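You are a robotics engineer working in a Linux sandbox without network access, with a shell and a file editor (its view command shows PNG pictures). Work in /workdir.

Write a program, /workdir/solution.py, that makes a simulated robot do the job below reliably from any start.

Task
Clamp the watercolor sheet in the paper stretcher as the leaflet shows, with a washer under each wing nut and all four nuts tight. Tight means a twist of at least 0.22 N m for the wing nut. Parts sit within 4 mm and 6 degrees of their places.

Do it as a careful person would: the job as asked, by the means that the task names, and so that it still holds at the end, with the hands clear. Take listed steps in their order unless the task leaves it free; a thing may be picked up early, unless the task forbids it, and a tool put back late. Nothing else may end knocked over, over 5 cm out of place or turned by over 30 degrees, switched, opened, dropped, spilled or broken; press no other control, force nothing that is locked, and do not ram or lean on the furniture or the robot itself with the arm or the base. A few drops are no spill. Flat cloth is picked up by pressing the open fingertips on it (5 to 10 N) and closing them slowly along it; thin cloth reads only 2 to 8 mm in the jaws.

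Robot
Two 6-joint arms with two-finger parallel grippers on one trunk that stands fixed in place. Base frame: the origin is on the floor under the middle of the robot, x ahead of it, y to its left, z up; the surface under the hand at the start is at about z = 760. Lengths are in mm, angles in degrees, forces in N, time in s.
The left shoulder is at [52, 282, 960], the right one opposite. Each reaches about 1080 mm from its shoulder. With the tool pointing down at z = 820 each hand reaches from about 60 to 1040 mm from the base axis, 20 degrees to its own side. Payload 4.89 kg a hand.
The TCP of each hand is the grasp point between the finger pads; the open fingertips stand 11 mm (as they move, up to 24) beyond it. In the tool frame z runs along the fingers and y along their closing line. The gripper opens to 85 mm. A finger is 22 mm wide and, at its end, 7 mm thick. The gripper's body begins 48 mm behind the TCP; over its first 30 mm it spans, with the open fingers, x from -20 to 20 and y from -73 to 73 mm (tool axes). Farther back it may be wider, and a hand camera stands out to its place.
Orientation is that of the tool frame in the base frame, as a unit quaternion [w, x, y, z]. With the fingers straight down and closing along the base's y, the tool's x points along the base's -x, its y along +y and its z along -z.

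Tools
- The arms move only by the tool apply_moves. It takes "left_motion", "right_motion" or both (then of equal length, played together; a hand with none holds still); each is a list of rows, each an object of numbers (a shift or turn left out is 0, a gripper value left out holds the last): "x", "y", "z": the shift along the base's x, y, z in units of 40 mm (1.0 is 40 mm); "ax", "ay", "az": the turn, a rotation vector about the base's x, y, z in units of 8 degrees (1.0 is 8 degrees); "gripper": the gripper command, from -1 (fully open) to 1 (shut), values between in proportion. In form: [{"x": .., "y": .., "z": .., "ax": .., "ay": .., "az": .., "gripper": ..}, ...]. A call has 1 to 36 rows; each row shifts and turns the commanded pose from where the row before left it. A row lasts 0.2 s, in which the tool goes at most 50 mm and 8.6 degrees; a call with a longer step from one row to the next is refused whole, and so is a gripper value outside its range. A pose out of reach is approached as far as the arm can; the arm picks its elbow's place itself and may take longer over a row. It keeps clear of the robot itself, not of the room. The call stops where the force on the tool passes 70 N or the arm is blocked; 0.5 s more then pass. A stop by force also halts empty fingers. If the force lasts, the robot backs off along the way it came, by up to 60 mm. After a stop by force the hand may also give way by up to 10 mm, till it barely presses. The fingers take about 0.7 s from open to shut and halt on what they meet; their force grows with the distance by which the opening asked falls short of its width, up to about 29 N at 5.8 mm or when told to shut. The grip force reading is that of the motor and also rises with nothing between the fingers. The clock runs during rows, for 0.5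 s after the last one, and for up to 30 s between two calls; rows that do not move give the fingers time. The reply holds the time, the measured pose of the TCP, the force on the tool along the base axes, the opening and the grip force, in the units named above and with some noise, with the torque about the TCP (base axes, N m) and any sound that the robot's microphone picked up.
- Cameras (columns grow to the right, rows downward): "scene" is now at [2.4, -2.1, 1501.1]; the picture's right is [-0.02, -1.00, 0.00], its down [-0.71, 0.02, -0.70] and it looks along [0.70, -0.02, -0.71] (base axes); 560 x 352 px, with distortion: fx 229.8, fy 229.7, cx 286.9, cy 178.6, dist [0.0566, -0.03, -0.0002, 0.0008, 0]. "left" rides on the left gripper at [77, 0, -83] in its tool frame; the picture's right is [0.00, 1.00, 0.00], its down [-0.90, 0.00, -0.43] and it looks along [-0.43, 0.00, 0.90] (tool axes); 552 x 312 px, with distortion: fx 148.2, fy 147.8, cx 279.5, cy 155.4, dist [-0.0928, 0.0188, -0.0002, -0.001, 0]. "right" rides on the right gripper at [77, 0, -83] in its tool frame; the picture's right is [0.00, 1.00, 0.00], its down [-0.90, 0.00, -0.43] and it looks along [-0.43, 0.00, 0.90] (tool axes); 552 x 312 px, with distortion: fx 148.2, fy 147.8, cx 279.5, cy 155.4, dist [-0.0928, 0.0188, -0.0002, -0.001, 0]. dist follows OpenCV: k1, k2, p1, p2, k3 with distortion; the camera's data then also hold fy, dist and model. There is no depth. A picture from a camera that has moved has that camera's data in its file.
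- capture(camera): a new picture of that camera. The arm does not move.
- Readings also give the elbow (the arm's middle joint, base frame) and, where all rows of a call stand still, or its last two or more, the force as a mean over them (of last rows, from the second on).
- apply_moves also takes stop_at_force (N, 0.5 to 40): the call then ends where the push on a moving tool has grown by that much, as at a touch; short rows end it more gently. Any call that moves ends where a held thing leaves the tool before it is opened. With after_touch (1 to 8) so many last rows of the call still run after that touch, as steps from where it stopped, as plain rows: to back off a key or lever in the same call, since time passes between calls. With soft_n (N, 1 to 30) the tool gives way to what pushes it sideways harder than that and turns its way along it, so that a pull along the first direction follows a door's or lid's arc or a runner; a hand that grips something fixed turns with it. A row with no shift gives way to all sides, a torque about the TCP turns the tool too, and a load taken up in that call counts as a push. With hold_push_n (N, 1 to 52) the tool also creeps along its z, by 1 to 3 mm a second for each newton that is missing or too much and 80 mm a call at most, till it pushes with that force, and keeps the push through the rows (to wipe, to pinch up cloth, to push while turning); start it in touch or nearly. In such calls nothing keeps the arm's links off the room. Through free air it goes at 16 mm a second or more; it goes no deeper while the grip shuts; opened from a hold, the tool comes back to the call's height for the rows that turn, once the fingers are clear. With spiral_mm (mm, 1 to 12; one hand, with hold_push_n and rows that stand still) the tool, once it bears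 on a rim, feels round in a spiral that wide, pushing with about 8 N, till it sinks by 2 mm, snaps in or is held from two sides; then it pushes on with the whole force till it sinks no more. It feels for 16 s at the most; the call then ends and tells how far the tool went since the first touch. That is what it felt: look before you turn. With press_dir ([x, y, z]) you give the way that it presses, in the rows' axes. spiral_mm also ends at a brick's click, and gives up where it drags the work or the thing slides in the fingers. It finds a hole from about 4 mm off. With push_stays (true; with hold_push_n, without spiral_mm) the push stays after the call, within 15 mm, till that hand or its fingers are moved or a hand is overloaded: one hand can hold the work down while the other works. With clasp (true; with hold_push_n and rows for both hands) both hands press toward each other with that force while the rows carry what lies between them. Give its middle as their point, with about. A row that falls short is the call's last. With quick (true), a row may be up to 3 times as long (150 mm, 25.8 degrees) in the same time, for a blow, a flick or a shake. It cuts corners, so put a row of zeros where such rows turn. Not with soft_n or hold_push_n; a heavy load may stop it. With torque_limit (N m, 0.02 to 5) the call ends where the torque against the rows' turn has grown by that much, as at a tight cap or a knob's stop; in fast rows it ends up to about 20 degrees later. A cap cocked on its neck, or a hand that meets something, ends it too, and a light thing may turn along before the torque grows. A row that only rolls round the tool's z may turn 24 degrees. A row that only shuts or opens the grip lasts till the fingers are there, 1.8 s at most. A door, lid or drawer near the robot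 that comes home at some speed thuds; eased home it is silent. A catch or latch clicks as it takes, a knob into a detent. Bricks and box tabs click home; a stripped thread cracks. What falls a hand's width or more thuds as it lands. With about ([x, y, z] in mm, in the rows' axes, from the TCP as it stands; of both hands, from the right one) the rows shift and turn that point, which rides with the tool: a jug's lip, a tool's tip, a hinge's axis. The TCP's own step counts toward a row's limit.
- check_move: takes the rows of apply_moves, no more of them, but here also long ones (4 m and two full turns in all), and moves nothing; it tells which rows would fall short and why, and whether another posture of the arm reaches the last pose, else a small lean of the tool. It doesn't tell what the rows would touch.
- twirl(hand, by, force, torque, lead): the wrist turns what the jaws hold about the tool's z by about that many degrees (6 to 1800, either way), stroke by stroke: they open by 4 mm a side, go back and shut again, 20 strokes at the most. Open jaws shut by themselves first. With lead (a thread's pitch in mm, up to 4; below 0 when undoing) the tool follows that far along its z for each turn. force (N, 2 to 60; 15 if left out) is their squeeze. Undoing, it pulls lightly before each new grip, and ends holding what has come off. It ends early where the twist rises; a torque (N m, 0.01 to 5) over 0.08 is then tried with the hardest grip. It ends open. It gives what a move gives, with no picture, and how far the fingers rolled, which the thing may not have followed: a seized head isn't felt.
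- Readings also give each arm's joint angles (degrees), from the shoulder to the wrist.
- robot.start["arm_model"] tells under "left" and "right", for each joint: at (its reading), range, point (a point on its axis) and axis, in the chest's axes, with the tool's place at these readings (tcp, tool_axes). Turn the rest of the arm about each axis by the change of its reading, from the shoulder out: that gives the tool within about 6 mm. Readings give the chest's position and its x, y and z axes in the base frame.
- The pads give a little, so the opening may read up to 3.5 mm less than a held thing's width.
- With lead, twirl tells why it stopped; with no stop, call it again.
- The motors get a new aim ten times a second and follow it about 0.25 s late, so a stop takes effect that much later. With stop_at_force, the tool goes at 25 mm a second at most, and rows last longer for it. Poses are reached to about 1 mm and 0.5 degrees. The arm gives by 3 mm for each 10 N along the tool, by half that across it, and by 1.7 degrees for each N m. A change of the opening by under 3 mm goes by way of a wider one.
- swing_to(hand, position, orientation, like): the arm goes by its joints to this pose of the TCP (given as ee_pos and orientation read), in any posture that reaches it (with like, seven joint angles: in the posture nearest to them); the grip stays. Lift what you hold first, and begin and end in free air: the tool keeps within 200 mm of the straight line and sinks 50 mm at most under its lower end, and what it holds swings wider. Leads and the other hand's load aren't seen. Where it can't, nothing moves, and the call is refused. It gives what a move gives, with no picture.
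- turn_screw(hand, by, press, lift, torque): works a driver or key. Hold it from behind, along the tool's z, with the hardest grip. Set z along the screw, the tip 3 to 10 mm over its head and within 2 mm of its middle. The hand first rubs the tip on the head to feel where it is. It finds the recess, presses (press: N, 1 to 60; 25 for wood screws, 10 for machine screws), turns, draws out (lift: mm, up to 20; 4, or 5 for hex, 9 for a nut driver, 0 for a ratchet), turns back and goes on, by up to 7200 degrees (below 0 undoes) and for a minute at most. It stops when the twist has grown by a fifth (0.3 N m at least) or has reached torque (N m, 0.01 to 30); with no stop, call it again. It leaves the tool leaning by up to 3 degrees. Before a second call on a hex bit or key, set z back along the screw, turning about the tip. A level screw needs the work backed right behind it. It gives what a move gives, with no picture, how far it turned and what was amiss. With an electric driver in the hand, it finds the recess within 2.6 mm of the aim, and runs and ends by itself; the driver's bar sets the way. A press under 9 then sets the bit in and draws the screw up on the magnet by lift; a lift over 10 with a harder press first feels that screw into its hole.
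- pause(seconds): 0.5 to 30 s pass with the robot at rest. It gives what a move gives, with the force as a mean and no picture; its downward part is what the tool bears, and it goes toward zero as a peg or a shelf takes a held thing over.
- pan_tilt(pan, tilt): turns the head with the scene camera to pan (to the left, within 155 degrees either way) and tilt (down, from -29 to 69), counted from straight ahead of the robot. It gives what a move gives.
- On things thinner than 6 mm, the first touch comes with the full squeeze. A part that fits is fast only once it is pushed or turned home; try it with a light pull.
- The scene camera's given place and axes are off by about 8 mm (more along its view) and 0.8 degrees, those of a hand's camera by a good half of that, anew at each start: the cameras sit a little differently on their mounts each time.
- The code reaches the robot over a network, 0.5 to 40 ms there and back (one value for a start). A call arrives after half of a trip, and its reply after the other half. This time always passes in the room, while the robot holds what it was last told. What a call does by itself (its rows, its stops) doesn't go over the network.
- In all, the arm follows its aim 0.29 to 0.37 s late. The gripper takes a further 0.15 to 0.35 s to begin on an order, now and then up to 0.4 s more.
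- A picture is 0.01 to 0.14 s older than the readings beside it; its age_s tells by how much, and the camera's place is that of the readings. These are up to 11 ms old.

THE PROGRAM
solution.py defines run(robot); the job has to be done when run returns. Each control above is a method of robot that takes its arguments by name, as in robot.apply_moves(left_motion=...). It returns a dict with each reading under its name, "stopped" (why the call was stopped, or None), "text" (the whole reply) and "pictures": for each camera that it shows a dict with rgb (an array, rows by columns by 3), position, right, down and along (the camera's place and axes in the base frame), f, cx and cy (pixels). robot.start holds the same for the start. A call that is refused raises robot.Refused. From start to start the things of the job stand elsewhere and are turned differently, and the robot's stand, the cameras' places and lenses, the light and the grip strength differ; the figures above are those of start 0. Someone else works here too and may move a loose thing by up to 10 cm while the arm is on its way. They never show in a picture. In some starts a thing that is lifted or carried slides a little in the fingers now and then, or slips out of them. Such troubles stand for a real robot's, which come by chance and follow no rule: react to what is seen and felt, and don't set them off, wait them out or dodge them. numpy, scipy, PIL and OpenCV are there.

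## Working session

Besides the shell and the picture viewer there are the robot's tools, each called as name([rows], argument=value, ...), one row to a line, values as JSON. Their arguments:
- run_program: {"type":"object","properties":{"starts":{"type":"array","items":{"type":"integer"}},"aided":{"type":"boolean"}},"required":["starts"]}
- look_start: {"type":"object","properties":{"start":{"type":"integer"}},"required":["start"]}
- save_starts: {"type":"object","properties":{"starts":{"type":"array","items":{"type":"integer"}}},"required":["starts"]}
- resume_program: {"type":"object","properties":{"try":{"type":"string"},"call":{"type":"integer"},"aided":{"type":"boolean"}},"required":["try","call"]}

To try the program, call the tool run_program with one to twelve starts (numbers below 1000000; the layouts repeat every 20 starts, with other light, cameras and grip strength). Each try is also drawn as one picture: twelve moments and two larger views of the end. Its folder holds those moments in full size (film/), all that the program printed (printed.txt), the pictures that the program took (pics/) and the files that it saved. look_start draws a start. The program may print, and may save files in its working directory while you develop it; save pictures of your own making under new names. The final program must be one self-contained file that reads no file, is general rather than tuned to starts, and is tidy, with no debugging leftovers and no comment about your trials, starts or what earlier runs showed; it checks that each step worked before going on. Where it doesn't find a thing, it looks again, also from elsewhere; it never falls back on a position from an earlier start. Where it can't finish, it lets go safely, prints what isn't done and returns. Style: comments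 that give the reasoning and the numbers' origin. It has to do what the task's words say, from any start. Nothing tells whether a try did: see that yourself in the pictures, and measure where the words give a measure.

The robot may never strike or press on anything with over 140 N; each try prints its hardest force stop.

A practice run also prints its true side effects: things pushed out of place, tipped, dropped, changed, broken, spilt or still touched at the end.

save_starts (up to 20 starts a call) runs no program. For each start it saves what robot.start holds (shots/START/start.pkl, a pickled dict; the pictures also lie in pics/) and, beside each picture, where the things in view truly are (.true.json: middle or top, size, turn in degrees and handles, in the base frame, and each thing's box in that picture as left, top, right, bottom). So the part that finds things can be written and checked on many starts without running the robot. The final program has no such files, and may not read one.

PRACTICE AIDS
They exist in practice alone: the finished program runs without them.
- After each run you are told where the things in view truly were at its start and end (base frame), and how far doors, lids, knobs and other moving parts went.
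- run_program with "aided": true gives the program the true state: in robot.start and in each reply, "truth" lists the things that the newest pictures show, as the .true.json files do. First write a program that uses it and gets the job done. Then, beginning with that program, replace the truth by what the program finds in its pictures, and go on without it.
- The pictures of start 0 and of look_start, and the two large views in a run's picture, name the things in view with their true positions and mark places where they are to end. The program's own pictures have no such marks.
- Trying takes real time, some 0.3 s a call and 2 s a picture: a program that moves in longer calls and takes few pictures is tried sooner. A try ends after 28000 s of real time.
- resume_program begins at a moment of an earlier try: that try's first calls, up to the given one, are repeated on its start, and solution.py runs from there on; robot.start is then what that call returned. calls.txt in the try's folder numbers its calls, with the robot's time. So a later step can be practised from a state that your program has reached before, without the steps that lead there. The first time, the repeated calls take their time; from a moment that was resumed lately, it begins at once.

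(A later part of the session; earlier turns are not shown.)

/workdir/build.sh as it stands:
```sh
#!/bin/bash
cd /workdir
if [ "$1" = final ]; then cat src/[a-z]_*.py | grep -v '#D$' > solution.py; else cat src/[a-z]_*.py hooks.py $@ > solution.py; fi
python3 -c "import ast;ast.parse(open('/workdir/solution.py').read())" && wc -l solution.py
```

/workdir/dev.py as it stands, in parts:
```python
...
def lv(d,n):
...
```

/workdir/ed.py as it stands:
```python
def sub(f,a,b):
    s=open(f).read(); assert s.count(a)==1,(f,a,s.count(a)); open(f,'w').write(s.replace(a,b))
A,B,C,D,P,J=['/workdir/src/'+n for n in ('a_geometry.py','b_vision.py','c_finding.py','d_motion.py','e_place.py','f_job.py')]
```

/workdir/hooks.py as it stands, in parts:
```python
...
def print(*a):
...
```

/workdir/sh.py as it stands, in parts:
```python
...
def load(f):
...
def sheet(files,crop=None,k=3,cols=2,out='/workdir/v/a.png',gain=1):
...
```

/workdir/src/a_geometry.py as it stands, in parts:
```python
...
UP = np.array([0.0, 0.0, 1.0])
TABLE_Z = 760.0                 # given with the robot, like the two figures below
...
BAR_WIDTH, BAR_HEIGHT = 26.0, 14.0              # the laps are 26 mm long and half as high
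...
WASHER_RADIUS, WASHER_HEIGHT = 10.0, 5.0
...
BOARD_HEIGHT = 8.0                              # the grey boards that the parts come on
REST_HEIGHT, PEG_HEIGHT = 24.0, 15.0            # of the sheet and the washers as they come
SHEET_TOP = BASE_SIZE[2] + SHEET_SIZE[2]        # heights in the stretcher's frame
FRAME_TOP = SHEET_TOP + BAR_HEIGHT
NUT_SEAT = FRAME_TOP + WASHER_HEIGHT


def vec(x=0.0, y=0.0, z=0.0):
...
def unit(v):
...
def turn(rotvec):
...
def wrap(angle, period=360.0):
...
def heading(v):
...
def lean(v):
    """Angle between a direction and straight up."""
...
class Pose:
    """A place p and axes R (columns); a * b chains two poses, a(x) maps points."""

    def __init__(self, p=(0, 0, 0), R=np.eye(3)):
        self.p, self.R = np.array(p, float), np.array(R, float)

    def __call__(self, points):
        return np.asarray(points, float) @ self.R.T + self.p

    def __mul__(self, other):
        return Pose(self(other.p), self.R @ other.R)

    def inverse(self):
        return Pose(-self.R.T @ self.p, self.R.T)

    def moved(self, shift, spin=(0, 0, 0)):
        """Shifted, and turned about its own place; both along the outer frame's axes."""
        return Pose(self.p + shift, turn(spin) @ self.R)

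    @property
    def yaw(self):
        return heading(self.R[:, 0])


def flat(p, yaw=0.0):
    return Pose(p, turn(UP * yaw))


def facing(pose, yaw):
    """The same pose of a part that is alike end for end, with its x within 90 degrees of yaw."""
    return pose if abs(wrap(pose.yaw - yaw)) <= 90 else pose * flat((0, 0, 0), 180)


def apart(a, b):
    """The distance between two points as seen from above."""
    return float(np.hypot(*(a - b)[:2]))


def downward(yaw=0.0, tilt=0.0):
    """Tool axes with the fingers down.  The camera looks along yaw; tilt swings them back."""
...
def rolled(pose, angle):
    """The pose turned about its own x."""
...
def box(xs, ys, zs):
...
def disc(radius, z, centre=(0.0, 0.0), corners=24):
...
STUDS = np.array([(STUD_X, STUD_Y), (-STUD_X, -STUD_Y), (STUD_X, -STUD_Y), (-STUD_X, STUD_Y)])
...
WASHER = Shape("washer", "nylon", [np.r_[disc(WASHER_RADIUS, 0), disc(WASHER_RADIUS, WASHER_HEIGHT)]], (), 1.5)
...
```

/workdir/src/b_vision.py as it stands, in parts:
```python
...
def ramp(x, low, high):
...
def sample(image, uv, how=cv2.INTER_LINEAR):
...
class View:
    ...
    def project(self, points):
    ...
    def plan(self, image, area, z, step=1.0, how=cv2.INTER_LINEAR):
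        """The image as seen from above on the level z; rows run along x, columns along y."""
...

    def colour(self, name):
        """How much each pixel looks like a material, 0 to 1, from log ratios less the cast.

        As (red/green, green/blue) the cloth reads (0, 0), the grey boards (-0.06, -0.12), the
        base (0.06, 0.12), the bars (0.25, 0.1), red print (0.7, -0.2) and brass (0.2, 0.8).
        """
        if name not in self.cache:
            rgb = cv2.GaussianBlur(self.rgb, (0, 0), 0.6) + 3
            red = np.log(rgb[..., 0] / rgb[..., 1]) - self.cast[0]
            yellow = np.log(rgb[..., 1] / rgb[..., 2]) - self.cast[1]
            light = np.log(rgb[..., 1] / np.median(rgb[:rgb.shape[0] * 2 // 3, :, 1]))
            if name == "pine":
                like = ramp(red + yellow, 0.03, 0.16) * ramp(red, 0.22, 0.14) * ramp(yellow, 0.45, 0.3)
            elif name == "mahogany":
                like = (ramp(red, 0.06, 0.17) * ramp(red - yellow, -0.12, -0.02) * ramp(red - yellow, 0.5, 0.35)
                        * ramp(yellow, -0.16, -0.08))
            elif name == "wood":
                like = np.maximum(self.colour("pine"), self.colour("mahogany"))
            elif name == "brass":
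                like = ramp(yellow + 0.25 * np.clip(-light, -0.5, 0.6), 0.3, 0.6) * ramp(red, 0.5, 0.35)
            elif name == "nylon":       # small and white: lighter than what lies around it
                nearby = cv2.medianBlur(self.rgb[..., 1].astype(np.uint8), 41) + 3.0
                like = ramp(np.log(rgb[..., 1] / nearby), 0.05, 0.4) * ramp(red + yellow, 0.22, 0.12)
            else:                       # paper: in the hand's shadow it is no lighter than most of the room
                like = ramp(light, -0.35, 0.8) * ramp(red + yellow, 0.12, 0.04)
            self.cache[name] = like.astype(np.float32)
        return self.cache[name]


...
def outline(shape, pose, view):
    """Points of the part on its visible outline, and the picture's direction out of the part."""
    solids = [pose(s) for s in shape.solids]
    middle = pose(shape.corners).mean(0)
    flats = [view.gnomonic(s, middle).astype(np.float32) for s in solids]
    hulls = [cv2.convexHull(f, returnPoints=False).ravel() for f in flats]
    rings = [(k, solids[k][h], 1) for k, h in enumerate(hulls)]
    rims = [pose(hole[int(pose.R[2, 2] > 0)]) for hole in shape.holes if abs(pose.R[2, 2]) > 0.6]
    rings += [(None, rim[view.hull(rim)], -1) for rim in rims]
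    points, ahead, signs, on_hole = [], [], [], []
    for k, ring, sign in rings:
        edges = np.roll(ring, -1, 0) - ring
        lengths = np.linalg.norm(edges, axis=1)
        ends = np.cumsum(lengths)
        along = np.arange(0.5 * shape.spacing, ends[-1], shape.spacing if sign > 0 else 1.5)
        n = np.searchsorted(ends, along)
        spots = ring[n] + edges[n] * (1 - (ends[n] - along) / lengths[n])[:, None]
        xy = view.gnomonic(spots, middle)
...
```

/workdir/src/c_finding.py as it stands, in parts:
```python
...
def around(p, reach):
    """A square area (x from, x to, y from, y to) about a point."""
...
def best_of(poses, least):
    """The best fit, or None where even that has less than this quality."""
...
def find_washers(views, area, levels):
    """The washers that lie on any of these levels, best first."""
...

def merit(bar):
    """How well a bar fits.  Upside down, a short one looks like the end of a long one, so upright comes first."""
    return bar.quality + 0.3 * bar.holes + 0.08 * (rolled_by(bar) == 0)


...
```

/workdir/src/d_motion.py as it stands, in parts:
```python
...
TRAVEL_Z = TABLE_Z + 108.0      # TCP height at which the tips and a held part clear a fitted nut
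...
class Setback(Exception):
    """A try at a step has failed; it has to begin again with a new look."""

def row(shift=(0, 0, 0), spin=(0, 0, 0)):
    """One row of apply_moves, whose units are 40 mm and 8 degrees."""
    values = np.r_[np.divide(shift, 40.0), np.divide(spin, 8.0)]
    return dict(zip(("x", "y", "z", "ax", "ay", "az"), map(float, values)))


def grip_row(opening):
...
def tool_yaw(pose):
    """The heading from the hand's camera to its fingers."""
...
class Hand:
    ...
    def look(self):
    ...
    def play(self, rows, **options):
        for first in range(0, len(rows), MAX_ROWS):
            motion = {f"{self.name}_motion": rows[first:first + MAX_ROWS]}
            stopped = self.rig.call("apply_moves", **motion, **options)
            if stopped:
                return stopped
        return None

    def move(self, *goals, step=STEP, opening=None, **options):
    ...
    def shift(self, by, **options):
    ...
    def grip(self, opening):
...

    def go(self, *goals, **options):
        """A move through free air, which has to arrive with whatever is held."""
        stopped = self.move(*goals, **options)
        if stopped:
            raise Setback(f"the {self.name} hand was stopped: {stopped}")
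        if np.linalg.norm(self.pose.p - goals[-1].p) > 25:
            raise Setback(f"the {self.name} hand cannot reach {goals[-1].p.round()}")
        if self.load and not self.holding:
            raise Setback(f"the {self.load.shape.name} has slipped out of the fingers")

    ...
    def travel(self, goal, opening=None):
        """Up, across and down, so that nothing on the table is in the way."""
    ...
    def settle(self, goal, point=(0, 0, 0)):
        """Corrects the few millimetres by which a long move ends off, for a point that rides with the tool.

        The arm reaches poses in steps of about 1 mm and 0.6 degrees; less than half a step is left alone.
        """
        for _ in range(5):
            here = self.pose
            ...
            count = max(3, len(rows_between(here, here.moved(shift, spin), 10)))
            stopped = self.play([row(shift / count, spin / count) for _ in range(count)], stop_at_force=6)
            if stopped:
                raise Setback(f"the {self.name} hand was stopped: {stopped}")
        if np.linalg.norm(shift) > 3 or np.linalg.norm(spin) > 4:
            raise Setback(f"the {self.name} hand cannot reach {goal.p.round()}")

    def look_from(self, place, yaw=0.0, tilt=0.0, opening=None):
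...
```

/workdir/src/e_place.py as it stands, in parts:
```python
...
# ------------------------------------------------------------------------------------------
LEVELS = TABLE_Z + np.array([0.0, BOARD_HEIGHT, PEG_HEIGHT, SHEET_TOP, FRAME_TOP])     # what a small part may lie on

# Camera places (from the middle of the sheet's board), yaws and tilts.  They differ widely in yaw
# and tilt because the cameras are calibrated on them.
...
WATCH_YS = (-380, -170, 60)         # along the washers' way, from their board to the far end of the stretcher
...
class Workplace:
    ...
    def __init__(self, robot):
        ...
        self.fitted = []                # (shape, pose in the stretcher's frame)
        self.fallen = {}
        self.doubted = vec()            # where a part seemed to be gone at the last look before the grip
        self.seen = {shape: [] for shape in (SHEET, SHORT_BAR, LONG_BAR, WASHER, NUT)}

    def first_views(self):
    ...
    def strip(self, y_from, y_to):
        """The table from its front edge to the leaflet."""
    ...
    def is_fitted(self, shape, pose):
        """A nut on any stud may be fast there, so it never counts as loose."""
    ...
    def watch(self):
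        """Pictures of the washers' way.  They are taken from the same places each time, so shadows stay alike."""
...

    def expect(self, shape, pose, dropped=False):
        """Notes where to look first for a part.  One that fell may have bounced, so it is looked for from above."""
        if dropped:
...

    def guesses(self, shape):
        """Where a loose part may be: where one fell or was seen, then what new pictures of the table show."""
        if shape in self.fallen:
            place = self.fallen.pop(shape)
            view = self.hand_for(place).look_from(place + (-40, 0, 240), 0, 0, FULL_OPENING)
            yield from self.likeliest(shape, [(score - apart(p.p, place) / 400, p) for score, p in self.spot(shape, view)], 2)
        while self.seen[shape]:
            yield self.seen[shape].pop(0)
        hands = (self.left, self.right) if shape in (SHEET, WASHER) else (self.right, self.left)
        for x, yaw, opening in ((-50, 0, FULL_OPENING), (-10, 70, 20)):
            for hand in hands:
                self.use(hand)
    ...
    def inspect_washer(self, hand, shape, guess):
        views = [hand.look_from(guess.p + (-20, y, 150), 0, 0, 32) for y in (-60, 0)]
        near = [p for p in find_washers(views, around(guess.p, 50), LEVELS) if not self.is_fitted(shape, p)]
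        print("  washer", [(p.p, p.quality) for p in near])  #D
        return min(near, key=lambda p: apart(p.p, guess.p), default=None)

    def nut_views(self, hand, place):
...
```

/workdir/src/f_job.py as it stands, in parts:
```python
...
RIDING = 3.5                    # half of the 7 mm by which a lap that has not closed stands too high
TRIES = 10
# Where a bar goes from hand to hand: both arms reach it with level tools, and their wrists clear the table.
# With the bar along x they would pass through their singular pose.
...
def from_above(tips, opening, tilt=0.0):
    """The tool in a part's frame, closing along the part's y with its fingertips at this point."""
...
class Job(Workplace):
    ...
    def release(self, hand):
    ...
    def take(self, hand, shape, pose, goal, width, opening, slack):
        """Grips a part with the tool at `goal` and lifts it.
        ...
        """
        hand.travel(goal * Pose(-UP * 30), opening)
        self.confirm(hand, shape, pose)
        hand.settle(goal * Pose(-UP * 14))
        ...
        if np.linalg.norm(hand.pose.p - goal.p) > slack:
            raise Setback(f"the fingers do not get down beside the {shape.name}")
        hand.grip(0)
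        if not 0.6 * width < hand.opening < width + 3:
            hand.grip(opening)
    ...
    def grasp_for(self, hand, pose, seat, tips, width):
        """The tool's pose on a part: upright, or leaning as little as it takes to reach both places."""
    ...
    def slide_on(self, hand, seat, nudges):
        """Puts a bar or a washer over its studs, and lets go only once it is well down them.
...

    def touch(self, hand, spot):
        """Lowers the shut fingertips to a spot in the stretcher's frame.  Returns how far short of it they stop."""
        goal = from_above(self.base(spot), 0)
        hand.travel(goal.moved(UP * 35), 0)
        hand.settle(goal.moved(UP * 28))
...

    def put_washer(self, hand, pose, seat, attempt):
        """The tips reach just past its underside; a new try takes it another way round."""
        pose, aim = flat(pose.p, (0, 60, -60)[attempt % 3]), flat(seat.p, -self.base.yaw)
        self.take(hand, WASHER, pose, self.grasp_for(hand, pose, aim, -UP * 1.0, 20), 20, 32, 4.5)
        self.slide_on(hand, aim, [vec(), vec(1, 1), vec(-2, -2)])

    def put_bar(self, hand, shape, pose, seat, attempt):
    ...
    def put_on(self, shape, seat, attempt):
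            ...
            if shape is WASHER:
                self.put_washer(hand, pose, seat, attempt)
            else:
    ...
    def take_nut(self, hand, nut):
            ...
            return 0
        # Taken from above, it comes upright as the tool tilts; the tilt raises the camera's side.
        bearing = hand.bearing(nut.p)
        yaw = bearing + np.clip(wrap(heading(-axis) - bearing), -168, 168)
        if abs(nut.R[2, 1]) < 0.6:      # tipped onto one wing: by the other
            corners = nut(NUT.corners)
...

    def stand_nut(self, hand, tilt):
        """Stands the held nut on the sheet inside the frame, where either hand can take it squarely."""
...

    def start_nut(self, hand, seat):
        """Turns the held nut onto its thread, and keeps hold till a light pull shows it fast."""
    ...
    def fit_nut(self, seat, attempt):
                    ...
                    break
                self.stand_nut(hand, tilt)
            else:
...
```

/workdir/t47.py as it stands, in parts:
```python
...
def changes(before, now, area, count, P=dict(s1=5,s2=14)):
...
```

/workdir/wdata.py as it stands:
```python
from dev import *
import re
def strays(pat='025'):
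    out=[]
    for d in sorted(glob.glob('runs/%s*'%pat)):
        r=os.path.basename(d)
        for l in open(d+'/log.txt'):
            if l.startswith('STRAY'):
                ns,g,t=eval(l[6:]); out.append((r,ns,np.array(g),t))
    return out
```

```bash
cd /workdir && cat > e2.py <<'EOF'
from ed import *
sub(B,'''    def colour(self, name):
        """How much each pixel looks like a material, 0 to 1, from log ratios less the cast.

        As (red/green, green/blue) the cloth reads (0, 0), the grey boards (-0.06, -0.12), the
        base (0.06, 0.12), the bars (0.25, 0.1), red print (0.7, -0.2) and brass (0.2, 0.8).
        """
        if name not in self.cache:
            rgb = cv2.GaussianBlur(self.rgb, (0, 0), 0.6) + 3
            red = np.log(rgb[..., 0] / rgb[..., 1]) - self.cast[0]
            yellow = np.log(rgb[..., 1] / rgb[..., 2]) - self.cast[1]
            light = np.log(rgb[..., 1] / np.median(rgb[:rgb.shape[0] * 2 // 3, :, 1]))
''','''    @property
    def logs(self):
        """Each pixel's log brightness, and its log ratios red/green and green/blue less the cast."""
        if "logs" not in self.cache:
            red, green, blue = cv2.split(np.log(cv2.GaussianBlur(self.rgb, (0, 0), 0.6) + 3))
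            self.cache["logs"] = np.float32(np.dstack([green, red - green - self.cast[0], green - blue - self.cast[1]]))
        return self.cache["logs"]

    def colour(self, name):
        """How much each pixel looks like a material, 0 to 1.

        As (red/green, green/blue) the cloth reads (0, 0), the grey boards (-0.06, -0.12), the
        base (0.06, 0.12), the bars (0.25, 0.1), red print (0.7, -0.2) and brass (0.2, 0.8).
        """
        if name not in self.cache:
            bright, red, yellow = cv2.split(self.logs)
            light = bright - np.median(bright[:len(bright) * 2 // 3])
''')
sub(B,"like = ramp(np.log(rgb[..., 1] / nearby), 0.05, 0.4)","like = ramp(bright - np.log(nearby), 0.05, 0.4)")
sub(B,"points, ahead, signs, on_hole = [], [], [], []","points, ahead, signs = [], [], []")
sub(B,'''"""Points of the part on its visible outline, and the picture's direction out of the part."""''','''"""Points of the part's visible outline, the picture's direction out of the part, and which are on holes."""''')
sub(C,'''def merit(bar):''','''def changes(before, now, area, count):
    """The washer-sized spots where two series of pictures from the same places differ most."""
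    step, pixel, levels = 1.5, np.ones((3, 3), np.uint8), TABLE_Z + np.array([6.0, 22.0, 38.0])
    x, y = np.mgrid[area[0]:area[1]:step, area[2]:area[3]:step]
    maps = []
    for z in levels:
        total, weights = 0.0, 0.03
        for pair in zip(before, now):
            old, new = (view.plan(view.logs, area, z, step) for view in pair)
            seen = cv2.erode(np.minimum(*(view.plan(view.clear, area, z, step) for view in pair)), pixel)
            share = cv2.blur(np.float32(seen), (31, 31)) + 1e-3
            new -= cv2.blur((new - old) * seen[..., None], (31, 31)) / share[..., None]      # exposure and shadows
            excess = np.maximum(new - cv2.dilate(old, pixel), cv2.erode(old, pixel) - new)   # edges may be a pixel off
            distance = np.hypot(x - pair[1].camera.p[0], y - pair[1].camera.p[1])
            weight = seen / (1 + (distance / 200) ** 2) ** 2
            total = total + weight * np.minimum(np.linalg.norm(np.maximum(excess, 0), axis=2), 0.2)
            weights = weights + weight
        spot, surroundings = (cv2.GaussianBlur(total / weights, (0, 0), size / step) for size in (5, 14))
        maps.append(spot - surroundings)
    maps, found = np.array(maps), []
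    for _ in range(count):
        k, r, c = np.unravel_index(maps.argmax(), maps.shape)
        found.append(flat((x[r, c], y[r, c], levels[k])))
        found[-1].contrast = float(maps[k, r, c])
        maps[:, np.hypot(x - x[r, c], y - y[r, c]) < 22] = 0
    return found


def washer_likeness(pose, view, shifts):
    """How well a picture shows a washer with its middle at the pose, for each of many shifts.

    On white it shows only by its shading, so any edge along its rims counts.  That counts for less where
    its face is mottled or has no dark hole, and where its top is coloured or darker than what is around it.
    """
    moves = (view.project(pose.p + shifts) - view.project(pose.p))[:, None]

    def at(points, aside=0.0):
        return sample(view.logs, view.project(pose(points)) + aside + moves)

    sight, up, circle = pose.R.T @ unit(view.camera.p - pose.p), pose.R[2], disc(1.0, 0, corners=20)
    face, near = UP * np.sign(sight[2]) * WASHER_HEIGHT / 2, circle[circle @ sight > 0.35]
    rims = np.r_[circle * WASHER_RADIUS + face, near * WASHER_RADIUS - face]
    along = 1.2 * unit(view.project(pose(rims + 0.01 * np.cross(UP, rims))) - view.project(pose(rims)))
    crosswise, lengthwise = (np.linalg.norm(at(rims, d) - at(rims, -d), axis=2) for d in (along[:, ::-1] * (1, -1), along))
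    edges = (np.maximum(crosswise - lengthwise, 0) / (crosswise + 0.06)).mean(1)

    ring, facing_us = at(circle[::2] * 7 + face), ramp(abs(sight[2]), 0.25, 0.55)
    mottled = ramp(np.abs(ring[..., 0] - np.median(ring[..., 0], 1, keepdims=True)).mean(1), 0.04, 0.2)
    hole = ramp(np.quantile(ring[..., 0], 0.25, axis=1) - at(face[None])[:, 0, 0], 0.0, 0.3)
    top = ring if abs(up[2]) > 0.6 else at(circle[circle @ up > 0.7] * WASHER_RADIUS)
    ground = at(disc(16, 0, corners=12) @ view.camera.R.T @ pose.R)
    coloured = ramp(np.hypot(top[..., 1] + 0.02, top[..., 2] + 0.05), 0.08, 0.25).mean(1)
    darker = ramp(np.median(ground[..., 0], 1) - np.median(top[..., 0], 1), -0.15, 0.15)
    return (edges * (1 - 0.7 * facing_us * mottled) * (0.75 + facing_us * (0.6 * hole - 0.35))
            * (1 - 0.8 * coloured) * (1 - 0.5 * darker))


def find_stray_washer(views, near):
    """A washer within 20 mm of a point, whether it lies, leans or stands on its rim.

    Washers score over 0.3, the cloth's print seldom as much.  It lies flat unless that fits clearly worse.
    """
    def best(poses, shifts):
        found = []
        for pose in poses:
            seen = [sample(view.clear, view.project(pose.p + shifts)[None])[0] for view in views]
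            scores = sum(s * washer_likeness(pose, view, shifts) for s, view in zip(seen, views)) / np.maximum(sum(seen), 2)
            found.append(pose.moved(shifts[scores.argmax()]))
            found[-1].quality = float(scores.max())
        return best_of(found, -1.0)

    def refined(pose, turns):
        for angle in turns:
            spins = {(0, 0, 0), (angle, 0, 0), (-angle, 0, 0), (0, angle, 0), (0, -angle, 0)}
            pose = best([pose * Pose(R=turn(spin)) for spin in spins], box(*[(-0.7, 0, 0.7)] * 3))
        return pose

    starts, grid = [], box(range(-20, 21, 2), range(-20, 21, 2), LEVELS - TABLE_Z - PEG_HEIGHT)
    for tilt, step in ((0, 360), (25, 45), (48, 30), (70, 20), (90, 20)):
        R = turn((0, tilt, 0))
        height = TABLE_Z + PEG_HEIGHT + np.abs(R[2]) @ (WASHER_RADIUS, 0, WASHER_HEIGHT / 2)
        starts += [best([flat((*near[:2], height), yaw) * Pose(R=R)], grid) for yaw in range(0, 180 if tilt == 90 else 360, step)]
    lying = refined(starts[0], (0, 0))
    free = best_of([refined(p, (10, 10, 5)) for p in sorted(starts, key=lambda p: -p.quality)[:6]], -1.0)
    pose = lying if lying.quality > free.quality - 0.06 else free
    print("  stray", round(lying.quality, 2), lying.p, round(free.quality, 2), free.p, round(lean(free.R[:, 2])))  #D
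    if pose.quality < 0.27:
        return None
    return rolled(pose, 180 * (pose.R[2, 2] < 0)) * Pose(-UP * WASHER_HEIGHT / 2)


def merit(bar):''')
sub(P,'''LEVELS = TABLE_Z + np.array([0.0, BOARD_HEIGHT, PEG_HEIGHT, SHEET_TOP, FRAME_TOP])     # what a small part may lie on

''','')
sub(A,'''NUT_SEAT = FRAME_TOP + WASHER_HEIGHT
''','''NUT_SEAT = FRAME_TOP + WASHER_HEIGHT
LEVELS = TABLE_Z + np.array([0.0, BOARD_HEIGHT, PEG_HEIGHT, SHEET_TOP, FRAME_TOP])     # what a small part may lie on
''')
EOF
python3 e2.py && cat > t48.py <<'EOF'
from wdata import *
import builtins
S=strays(); say=builtins.print
for i,(r,ns,g,t) in enumerate(S):
    V=[lv(r,n) for n in ns]; t0=time.time(); p=find_stray_washer(V,g); dt=time.time()-t0
    tl=min(t['tilt'],180-t['tilt'])
    say('      ',i,'z%d t%d'%(t['centre'][2],tl),p and ((p(UP*2.5)-t['centre']).round(1),'lean %.0f'%lean(p.R[:,2])),'%.1fs'%dt,flush=True)
EOF
python3 t48.py | paste - - | cut -c1-200
```

```text
  stray 0.74 [667.83 263.25 771.2 ] 0.74 [667.83 263.25 771.2 ] 0	       0 z770 t0 (array([-0.2,  0.3,  1.2]), 'lean 0') 6.5s
  stray 0.09 [680.31 209.35 781.9 ] 0.29 [695.61 228.65 776.6 ] 90	       1 z777 t90 (array([-0.4, -0.3, -0.4]), 'lean 90') 6.5s
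  stray 0.76 [701.35 294.78 771.2 ] 0.76 [701.35 294.78 771.2 ] 0	       2 z770 t0 (array([-0.7, -0.2,  1.2]), 'lean 0') 6.4s
  stray 0.48 [776.5   92.29 784.  ] 0.49 [776.5   92.39 783.59] 0	       3 z784 t0 (array([0.5, 0.3, 0. ]), 'lean 0') 6.5s
  stray 0.32 [712.15  46.5  784.7 ] 0.34 [712.15  45.8  783.3 ] 15	       4 z784 t0 (array([-0.8,  1.5,  0.7]), 'lean 0') 5.7s
  stray 0.75 [592.58 310.67 777.5 ] 0.77 [592.58 310.67 777.5 ] 11	       5 z777 t0 (array([-0.4,  0.7,  0.5]), 'lean 0') 4.4s
  stray 0.52 [729.84 242.3  763.9 ] 0.55 [729.94 242.3  764.39] 16	       6 z762 t0 (array([-1.2,  0.3,  1.9]), 'lean 0') 5.2s
  stray 0.77 [568.82 480.39 771.9 ] 0.78 [568.82 480.39 771.9 ] 5	       7 z770 t0 (array([-0.2,  0.4,  1.9]), 'lean 0') 6.6s
  stray 0.08 [589.56 303.41 777.5 ] 0.31 [591.66 291.41 769.55] 75	       8 z777 t90 (array([ 0.7, -1.6, -7.4]), 'lean 75') 5.9s
  stray 0.76 [581.17 346.12 770.5 ] 0.76 [581.17 346.12 771.2 ] 5	       9 z770 t0 (array([0.2, 1.1, 0.5]), 'lean 0') 7.2s
  stray 0.46 [678.59  20.32 782.6 ] 0.49 [678.59  20.32 782.6 ] 10	       10 z784 t0 (array([-0.4,  1.3, -1.4]), 'lean 0') 6.8s
  stray 0.75 [698.12 275.94 771.9 ] 0.76 [698.82 275.94 771.2 ] 5	       11 z770 t0 (array([-0.9,  0.9,  1.9]), 'lean 0') 7.1s
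  stray 0.52 [710.84 -88.31 783.3 ] 0.54 [710.84 -87.61 783.59] 7	       12 z784 t0 (array([-0.2,  0.7, -0.7]), 'lean 0') 5.5s
  stray 0.44 [681.14  -3.95 783.3 ] 0.45 [680.44  -3.95 783.59] 10	       13 z784 t0 (array([ 0.1,  1. , -0.7]), 'lean 0') 4.6s
  stray 0.66 [534.84 191.39 761.8 ] 0.67 [534.84 191.39 761.1 ] 5	       14 z762 t0 (array([-0.2,  1.4, -0.2]), 'lean 0') 6.6s
  stray 0.73 [756.46 121.57 771.2 ] 0.73 [756.46 121.57 770.5 ] 5	       15 z770 t0 (array([0.5, 0.6, 1.2]), 'lean 0') 6.7s
  stray 0.51 [561.92  83.18 783.3 ] 0.53 [561.22  83.28 783.59] 7	       16 z784 t0 (array([-0.1,  0.2, -0.7]), 'lean 0') 4.6s
  stray 0.72 [524.6  352.15 771.2 ] 0.71 [524.6  352.15 771.2 ] 0	       17 z770 t0 (array([-0.4,  0.2,  1.2]), 'lean 0') 4.8s
  stray 0.67 [565.44 173.53 762.5 ] 0.69 [565.44 174.23 762.5 ] 10	       18 z762 t0 (array([-0.6, -0.5,  0.5]), 'lean 0') 6.4s
  stray 0.66 [570.89 215.99 762.5 ] 0.66 [570.89 215.29 763.2 ] 10	       19 z762 t0 (array([-0.1,  1. ,  0.5]), 'lean 0') 6.5s
  stray 0.35 [755.06 115.19 784.  ] 0.35 [755.06 115.19 784.7 ] 5	       20 z784 t0 (array([ 0.1, -1.8,  0. ]), 'lean 0') 5.2s
  stray 0.76 [721.99 214.89 771.2 ] 0.76 [721.99 214.89 770.5 ] 5	       21 z770 t0 (array([-0. ,  0.9,  1.2]), 'lean 0') 4.7s
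  stray 0.41 [727.81 -10.52 784.  ] 0.44 [728.51 -11.12 781.49] 18	       22 z784 t0 (array([-0.2,  0.5,  0. ]), 'lean 0') 5.2s
  stray 0.71 [625.89 394.02 770.5 ] 0.72 [625.89 393.32 770.5 ] 5	       23 z770 t0 (array([-0.1,  0. ,  0.5]), 'lean 0') 6.2s
  stray 0.08 [621.07 142.84 761.1 ] 0.35 [619.07 166.74 779.4 ] 90	       24 z777 t90 (array([-0.9,  1.7,  2.4]), 'lean 90') 6.7s
  stray 0.36 [455.95 271.92 770.5 ] 0.53 [457.95 271.92 769.8 ] 39	       25 z769 t53 (array([-0. ,  0.9,  0.8]), 'lean 39') 4.4s
  stray 0.09 [502.91  -1.03 778.2 ] 0.34 [490.81  28.97 803.4 ] 95	       26 z790 t90 (array([-14.2,  24. ,  13.4]), 'lean 85') 4.2s
  stray 0.63 [604.97 134.7  763.9 ] 0.66 [604.97 134.7  763.2 ] 11	       27 z762 t0 (array([-1. ,  0.7,  1.9]), 'lean 0') 4.5s
  stray 0.73 [614.93 180.5  770.5 ] 0.73 [614.23 180.5  772.39] 7	       28 z770 t0 (array([-0.1,  1.5,  0.5]), 'lean 0') 4.3s
  stray 0.52 [628.75 -16.74 783.3 ] 0.54 [628.75 -16.74 782.89] 7	       29 z784 t0 (array([-0.3,  0.3, -0.7]), 'lean 0') 4.8s
  stray 0.09 [547.66 163.75 770.5 ] 0.12 [546.46 161.75 780.35] 70	       30 z2 t0 None 4.4s
  stray 0.72 [640.3  103.64 762.5 ] 0.73 [640.3  103.64 763.9 ] 5	       31 z762 t0 (array([-0.7, -0.4,  0.5]), 'lean 0') 5.3s
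  stray 0.49 [551.55 336.53 776.1 ] 0.61 [552.15 336.53 775.19] 27	       32 z774 t27 (array([ 0.2, -0.5,  1.2]), 'lean 27') 6.1s
```

```bash
cd /workdir && python3 - <<'EOF'
from ed import *
sub(C,"box(range(-20, 21, 2), range(-20, 21, 2), LEVELS","box(range(-14, 15, 2), range(-14, 15, 2), LEVELS")
sub(C,"A washer within 20 mm of a point","A washer within 14 mm of a point")
EOF
cat > t49.py <<'EOF'
from wdata import *
S=strays(); ims=[]
for i in (1,8,24,26):
    r,ns,g,t=S[i]; V=[lv(r,n) for n in ns]; p=find_stray_washer(V,np.array(t['centre'])+(3,-3,0)); print(i,t['centre'],p and p(UP*2.5))
    for v in V:
        uv=v.project(np.array(t['centre'])).astype(int); im=cv2.copyMakeBorder(v.rgb,30,30,30,30,0)[uv[1]:uv[1]+60,uv[0]:uv[0]+60]
        ims.append(np.clip(im*1.4,0,255).astype('u1'))
sheet(ims,k=4,cols=4)
EOF
python3 t49.py
```

```text
  stray 0.05 [709.  229.4 798. ] 0.29 [695.7 228.6 776.6] 95
1 [696.0, 229.0, 777.0] [695.7 228.6 776.6]
  stray 0.08 [590.  303.3 777.5] 0.33 [589.3 294.  777.3] 90
8 [591.0, 293.0, 777.0] [589.3 294.  777.3]
  stray 0.06 [613.  174.  776.8] 0.35 [618.4 166.  778.7] 90
24 [620.0, 165.0, 777.0] [618.4 166.  778.7]
  stray 0.1 [504.   12.  797.3] 0.26 [504.    6.  792.9] 90
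26 [505.0, 5.0, 790.0] None
```

View /workdir/v/a.png

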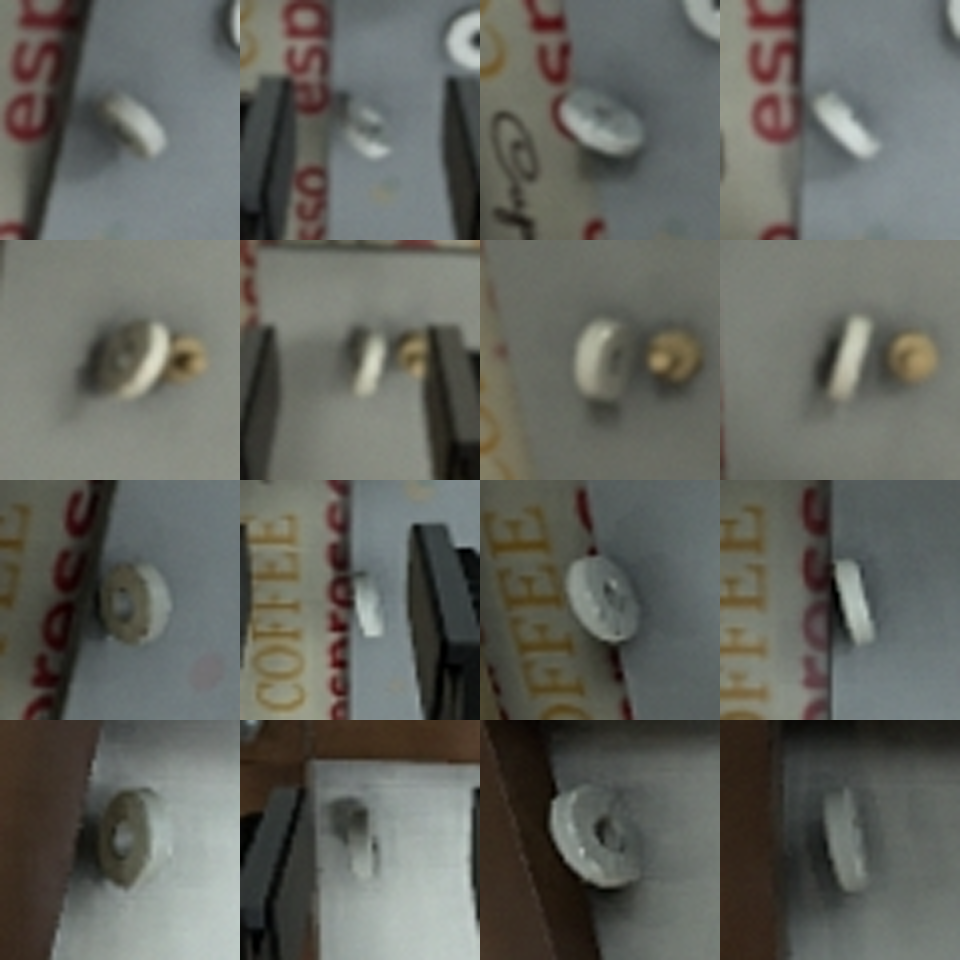

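```bash
cd /workdir && cat > e3.py <<'EOF'
from ed import *
sub(C,"    Washers score over 0.3, the cloth's print seldom as much.  It lies flat unless that fits clearly worse.","    One on its rim scores about 0.3, others more, and plain ground 0.1.  It lies unless that fits clearly worse.")
sub(C,"if pose.quality < 0.27:","if pose.quality < 0.21:")
sub(P,'''        self.fallen = {}
''','''        self.fallen = {}
        self.before = None              # pictures of the washers' way from before the first one was taken
        self.tried = []                 # where the fingers have gone for a washer
''')
sub(P,'''    def expect(self, shape, pose, dropped=False):''','''    def tries_at(self, place):
        return sum(apart(place, earlier) < 12 for earlier in self.tried)

    def strays(self, count):
        """A fallen washer is hard to tell from the white cloth or paper, but it changes the picture.

        So does an emptied peg, hence places count half for each time that the fingers have been there.
        """
        area = (self.origin[0] - 150, *self.strip(WATCH_YS[0] - 140, WATCH_YS[-1] + 200)[1:])
        spots = [p for p in changes(self.before, self.watch(), area, 14) if not self.is_fitted(WASHER, p)]
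        print("  changes", [(p.p.round(), round(p.contrast, 3), self.tries_at(p.p)) for p in spots[:7]])  #D
        return sorted(spots, key=lambda p: -p.contrast / 2 ** self.tries_at(p.p))[:count]

    def expect(self, shape, pose, dropped=False):''')
sub(P,'''        if shape in self.fallen:
            place = self.fallen.pop(shape)
            view =''','''        place = self.fallen.pop(shape, None)
        if shape is WASHER:
            self.before = self.before or self.watch()
            yield from self.strays(2) if place is not None else ()
        elif place is not None:
            view =''')
sub(P,'''            yield self.seen[shape].pop(0)
''','''            yield self.seen[shape].pop(0)
        if shape is WASHER and self.tried:
            yield from self.strays(5)
''')
sub(P,'''        views = [hand.look_from(guess.p + (-20, y, 150), 0, 0, 32) for y in (-60, 0)]
        near = [p for p in find_washers(views, around(guess.p, 50), LEVELS) if not self.is_fitted(shape, p)]
        print("  washer", [(p.p, p.quality) for p in near])  #D
        return min(near, key=lambda p: apart(p.p, guess.p), default=None)
''','''        """On its peg it stands out from the grey board.  Elsewhere it takes more views, and more than a last look."""
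        def views_from(*offsets):
            return [hand.look_from(guess.p + (x, y, 150), 0, 0, 32) for x, y in offsets]

        views = views_from((-20, -60), (-20, 0))
        pegged = [p for p in find_washers(views, around(guess.p, 50), LEVELS)
                  if abs(p.p[2] - TABLE_Z - PEG_HEIGHT) < 1 and not self.tries_at(p.p)]
        print("  washer", [(p.p, p.quality) for p in pegged])  #D
        if pegged:
            return min(pegged, key=lambda p: apart(p.p, guess.p))
        pose = find_stray_washer(views + views_from((-110, 0), (-20, 90)), guess.p)
        if pose is not None:
            self.doubted = pose.p
        return pose
''')
sub(D,'''def row(shift''','''class Blocked(Setback):
    """Something beside a part is in the fingers' way."""


def row(shift''')
sub(J,'''raise Setback(f"the fingers do not get down beside the {shape.name}")
        hand.grip(0)
        if not 0.6 * width < hand.opening < width + 3:''','''raise Blocked(f"the fingers do not get down beside the {shape.name}")
        hand.grip(0)
        least = width - 4.5 if shape is WASHER else 0.6 * width     # an empty peg is over half as wide as a washer
        if not least < hand.opening < width + 3:''')
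sub(J,'''    def put_washer(self, hand, pose, seat, attempt):
        """The tips reach just past its underside; a new try takes it another way round."""
        pose, aim = flat(pose.p, (0, 60, -60)[attempt % 3]), flat(seat.p, -self.base.yaw)
        self.take(hand, WASHER, pose, self.grasp_for(hand, pose, aim, -UP * 1.0, 20), 20, 32, 4.5)
        self.slide_on(hand, aim, [vec(), vec(1, 1), vec(-2, -2)])
''','''    def righting_yaw(self, hand, pose):
        """The yaw at which a tilt of the tool, which raises the camera's side, brings a leaning part upright."""
        bearing = hand.bearing(pose.p)
        return bearing + np.clip(wrap(heading(-pose.R[:, 2]) - bearing), -168, 168)

    def set_down(self, hand, tilt):
        """Stands the held nut or washer on the sheet inside the frame, where either hand can take it squarely."""
        spot, R, shape = self.base(UP * SHEET_TOP), downward(), hand.load.shape
        if tilt:        # the hand needs room, so the part goes to the far end of the frame's opening
            k = int(abs(self.base.R[1, 1]) > 0.7)
            along = self.base.R[:, k] * -hand.side * np.sign(self.base.R[1, k])
            spot, R = spot + along * (STUDS[0, k] - BAR_WIDTH / 2 - 35), downward(heading(-along), tilt)
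        part = Pose(R=R) * hand.load.held
        goal = Pose(spot - vec(*part.p[:2], part(shape.corners)[:, 2].min()), R)
        hand.travel(Pose(goal.p + UP * 60, downward(tool_yaw(goal))))
        hand.go(goal.moved(UP * 40))
        hand.settle(goal.moved(UP * 8))
        hand.shift(-UP * 10, step=1.2, stop_at_force=3)
        print("STAND", hand.pose.p - goal.p)  #D
        self.release(hand)
        hand.shift(-30 * R[:, 2] + 10 * UP, step=8)
        self.expect(shape, flat(spot))

    def drag(self, hand, pose):
        """Draws a washer out of a corner of the frame with the shut fingertips."""
        inward = self.base.R @ (-np.sign(self.base.inverse()(pose.p)) * (1, 1, 0))
        top = self.base.inverse()(pose(UP * WASHER_HEIGHT) + 4 * inward)
        self.touch(hand, top, facing(self.base, 0).yaw)
        hand.shift(18 * inward, step=2, hold_push_n=2)
        self.expect(WASHER, pose.moved(18 * inward))

    def take_washer(self, hand, pose, aim):
        """The tips reach just past its underside, or past the level diameter of one that leans.

        A finger is wider than a washer, so beside a wall the fingers have to keep 7 mm off its middle.
        """
        if lean(pose.R[:, 2]):
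            middle = flat(pose(UP * WASHER_HEIGHT / 2), self.righting_yaw(hand, pose))
            ways = [(pose, middle * from_above(vec(x, 0, -4), 20)) for x in (-7, 0, 7)]
        else:
            sides = [(facing(self.base * flat((0, 0, 0), yaw), 0).yaw, x) for yaw in (0, 90) for x in (-7, 7)]
            ways = [(flat(pose.p, yaw), self.grasp_for(hand, flat(pose.p, yaw), aim, vec(x, 0, -1), 20))
                    for yaw, x in [(0, 0)] + sides]
        for lying, grasp in ways:
            try:
                return self.take(hand, WASHER, lying, grasp, 20, 32, 4.5)
            except Blocked:
                print("BLOCKED", hand.pose.p - grasp.p)  #D
                self.doubted = pose.p
            except Setback:
                self.seen[WASHER] = [p for p in self.seen[WASHER] if p is not pose]
                raise
        self.seen[WASHER].pop(0)        # the others come first now, as one of them may be in the way
        if (np.abs(self.base.inverse()(pose.p)[:2]) < STUDS[0] - BAR_WIDTH / 2).all():
            self.drag(hand, pose)
        raise Setback("the fingers do not get down beside the washer")

    def put_washer(self, hand, pose, seat):
        """One that leans or stands on its rim is first set down; it topples once it is 14 degrees off upright."""
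        aim = flat(seat.p, -self.base.yaw)
        self.tried.append(pose.p)
        self.take_washer(hand, pose, aim)
        if lean(pose.R[:, 2]):
            self.set_down(hand, min(lean(pose.R[:, 2]), 40))
            raise Setback("the washer did not lie flat")
        self.slide_on(hand, aim, [vec(), vec(1, 1), vec(-2, -2)])
''')
sub(J,"self.put_washer(hand, pose, seat, attempt)","self.put_washer(hand, pose, seat)")
sub(J,'''        # Taken from above, it comes upright as the tool tilts; the tilt raises the camera's side.
        bearing = hand.bearing(nut.p)
        yaw = bearing + np.clip(wrap(heading(-axis) - bearing), -168, 168)
''','''        yaw = self.righting_yaw(hand, nut)
''')
s=open(J).read(); a=s.index("    def stand_nut("); b=s.index("    def start_nut("); open(J,'w').write(s[:a]+s[b:])
sub(J,"self.stand_nut(hand, tilt)","self.set_down(hand, tilt)")
sub(J,'''    def touch(self, hand, spot):''','''    def touch(self, hand, spot, yaw=0.0):''')
sub(J,'''        goal = from_above(self.base(spot), 0)
''','''        goal = flat(self.base(spot), yaw) * from_above(vec(), 0)
''')
EOF
python3 e3.py && grep -n "lean(pose.R\[:, 2\])" src/*.py
```

```text
src/e_place.py:226:            print("locate", shape.name, guess.p, "->", pose and (pose.p, round(pose.yaw, 1), round(lean(pose.R[:, 2]), 1)))  #D
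src/e_place.py:275:        print("  nut", pose and (pose.p, round(pose.quality, 2), lean(pose.R[:, 2])))  #D
src/f_job.py:439:        if lean(pose.R[:, 2]):
src/f_job.py:465:        if lean(pose.R[:, 2]):
src/f_job.py:466:            self.set_down(hand, min(lean(pose.R[:, 2]), 40))
```

```bash
cd /workdir && cat > e4.py <<'EOF'
from ed import *
sub(J,'''                self.doubted = pose.p
            except Setback:
                self.seen[WASHER] = [p for p in self.seen[WASHER] if p is not pose]
                raise
        self.seen[WASHER].pop(0)        # the others come first now, as one of them may be in the way
''','''                self.doubted = pose.p
''')
sub(J,'''        if lean(pose.R[:, 2]):
            middle''','''        if lean(pose.R[:, 2]) > LEANING:
            middle''')
sub(J,'''        if lean(pose.R[:, 2]):
            self.set_down''','''        if lean(pose.R[:, 2]) > LEANING:
            self.set_down''')
sub(J,'''TRIES = 10
''','''LEANING = 15.0                  # a washer that lies flat can seem to lean by this much
TRIES = 10
''')
sub(P,'''            self.before = self.before or self.watch()
''','''            self.before = self.before or self.watch()
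            # One that could not be taken waits for the others, which may be in the way, and is given up after two tries.
            self.seen[shape] = [p for tries in (0, 1) for p in self.seen[shape] if self.tries_at(p.p) == tries]
''')
sub(J,'''        hand.travel(goal * Pose(-UP * 30), opening)
        self.confirm''','''        hover = goal * Pose(-UP * 30)
        hand.travel(hover.moved(UP * max(0.0, TRAVEL_Z - 20 - hover.p[2])), opening)     # the tips clear a fitted nut
        hand.go(hover, stop_at_force=6)
        self.confirm''')
sub(D,'''        if stopped:
            raise Setback(f"the {self.name} hand was stopped: {stopped}")
        if np.linalg.norm(self.pose.p''','''        if stopped:
            raise Blocked(f"the {self.name} hand was stopped: {stopped}")
        if np.linalg.norm(self.pose.p''')
sub(D,'''            if stopped:
                raise Setback(f"the {self.name} hand was stopped: {stopped}")
        if np.linalg.norm(shift)''','''            if stopped:
                raise Blocked(f"the {self.name} hand was stopped: {stopped}")
        if np.linalg.norm(shift)''')
sub(D,'''"""Something beside a part is in the fingers' way."""''','''"""Something is in the hand's way."""''')
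EOF
python3 e4.py; grep -h "stopped\|left the\|leaves" runs/02[04]*/log.txt | grep SETBACK | cut -c1-150 | sed 's/[0-9.]\+/N/g' | sort | uniq -c | sort -rn | head
```

```text
      4 SETBACK the right hand was stopped: stopped in row N (right hand): the held thing left the tool; the commanded pose is now the measured one
      2 SETBACK the right hand was stopped: stopped in row N (right hand): the force on the tool changed by as much as was asked; the commanded pose now lies 
      1 SETBACK the left hand was stopped: stopped in row N (left hand): the held thing left the tool; the commanded pose is now the measured one
```

```bash
cd /workdir && cat > e5.py <<'EOF'
from ed import *
sub(D,'''        stopped = self.move(*goals, **options)
        if stopped:
            raise Blocked(f"the {self.name} hand was stopped: {stopped}")
''','''        self.unhindered(self.move(*goals, **options))
''')
sub(D,'''            stopped = self.play([row(shift / count, spin / count) for _ in range(count)], stop_at_force=6)
            if stopped:
                raise Blocked(f"the {self.name} hand was stopped: {stopped}")
''','''            self.unhindered(self.play([row(shift / count, spin / count) for _ in range(count)], stop_at_force=6))
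''')
sub(D,'''    def go(self, *goals''','''    def unhindered(self, stopped):
        if stopped:
            raise (Setback if self.load else Blocked)(f"the {self.name} hand was stopped: {stopped}")

    def go(self, *goals''')
sub(D,'''"""Something is in the hand's way."""''','''"""Something is in the way of the empty hand."""''')
EOF
python3 e5.py; cat > drop2.py <<'EOF'


# ---- development only: every washer is dropped once, in awkward ways
_r, _k = [None], [0]
_slide = Job.slide_on
_ways = []
def _dropslide(self, hand, seat, nudges):
    if hand.load.shape is WASHER and _ways and _k[0] <= sum(s is WASHER for s, _ in self.fitted):
        r = _r[0]; k = _ways.pop(); _k[0] += 1
        s = r.choice([-1, 1], 2); here = hand.pose.p; peg = hand.load.way[0].p
        edge = self.base((s[0] * 130, r.uniform(-80, 80), 0)) if r.random() < 0.5 else self.base((r.uniform(-110, 110), s[1] * 97, 0))
        if edge[0] < self.origin[0] - 110: edge = 2 * self.base.p - edge
        at = [here + (self.base(seat.p) - here) * r.uniform(0.2, 1), self.base((s[0] * r.uniform(62, 72), s[1] * r.uniform(32, 42), 0)), edge, peg + (r.uniform(-12, 12), r.uniform(-16, -6), 0)][k]
        tilt = r.uniform(30, 62) if k and r.random() < 0.5 else 0
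        goal = Pose((at[0], at[1], TRAVEL_Z - (20 if tilt else 38 if k else 0)), downward(r.uniform(-60, 60), tilt)) * Pose(-UP * 20)
        hand.travel(Pose((*goal.p[:2], TRAVEL_Z), downward(tool_yaw(goal)))); hand.go(goal)
        print("SETBACK forced drop", k, at.round(), round(tilt))
        hand.play([grip_row(32)]); hand.go(Pose((*goal.p[:2], TRAVEL_Z + 20), downward(tool_yaw(goal)))) if False else hand.move(Pose((*goal.p[:2], TRAVEL_Z + 20), downward(tool_yaw(goal)))); hand.grip(0)
        raise Setback("slipped")
    return _slide(self, hand, seat, nudges)
Job.slide_on = _dropslide
_steps = Job.steps
Job.steps = lambda self: itertools.islice(_steps(self), 9)
_run2 = run
def run(robot):
    _r[0] = np.random.default_rng(int(abs(robot.start["pictures"]["scene"]["f"] * 99991))); _ways.extend(_r[0].permutation(4)); _run2(robot)
EOF
./build.sh drop2.py
```

```text
1976 solution.py
```

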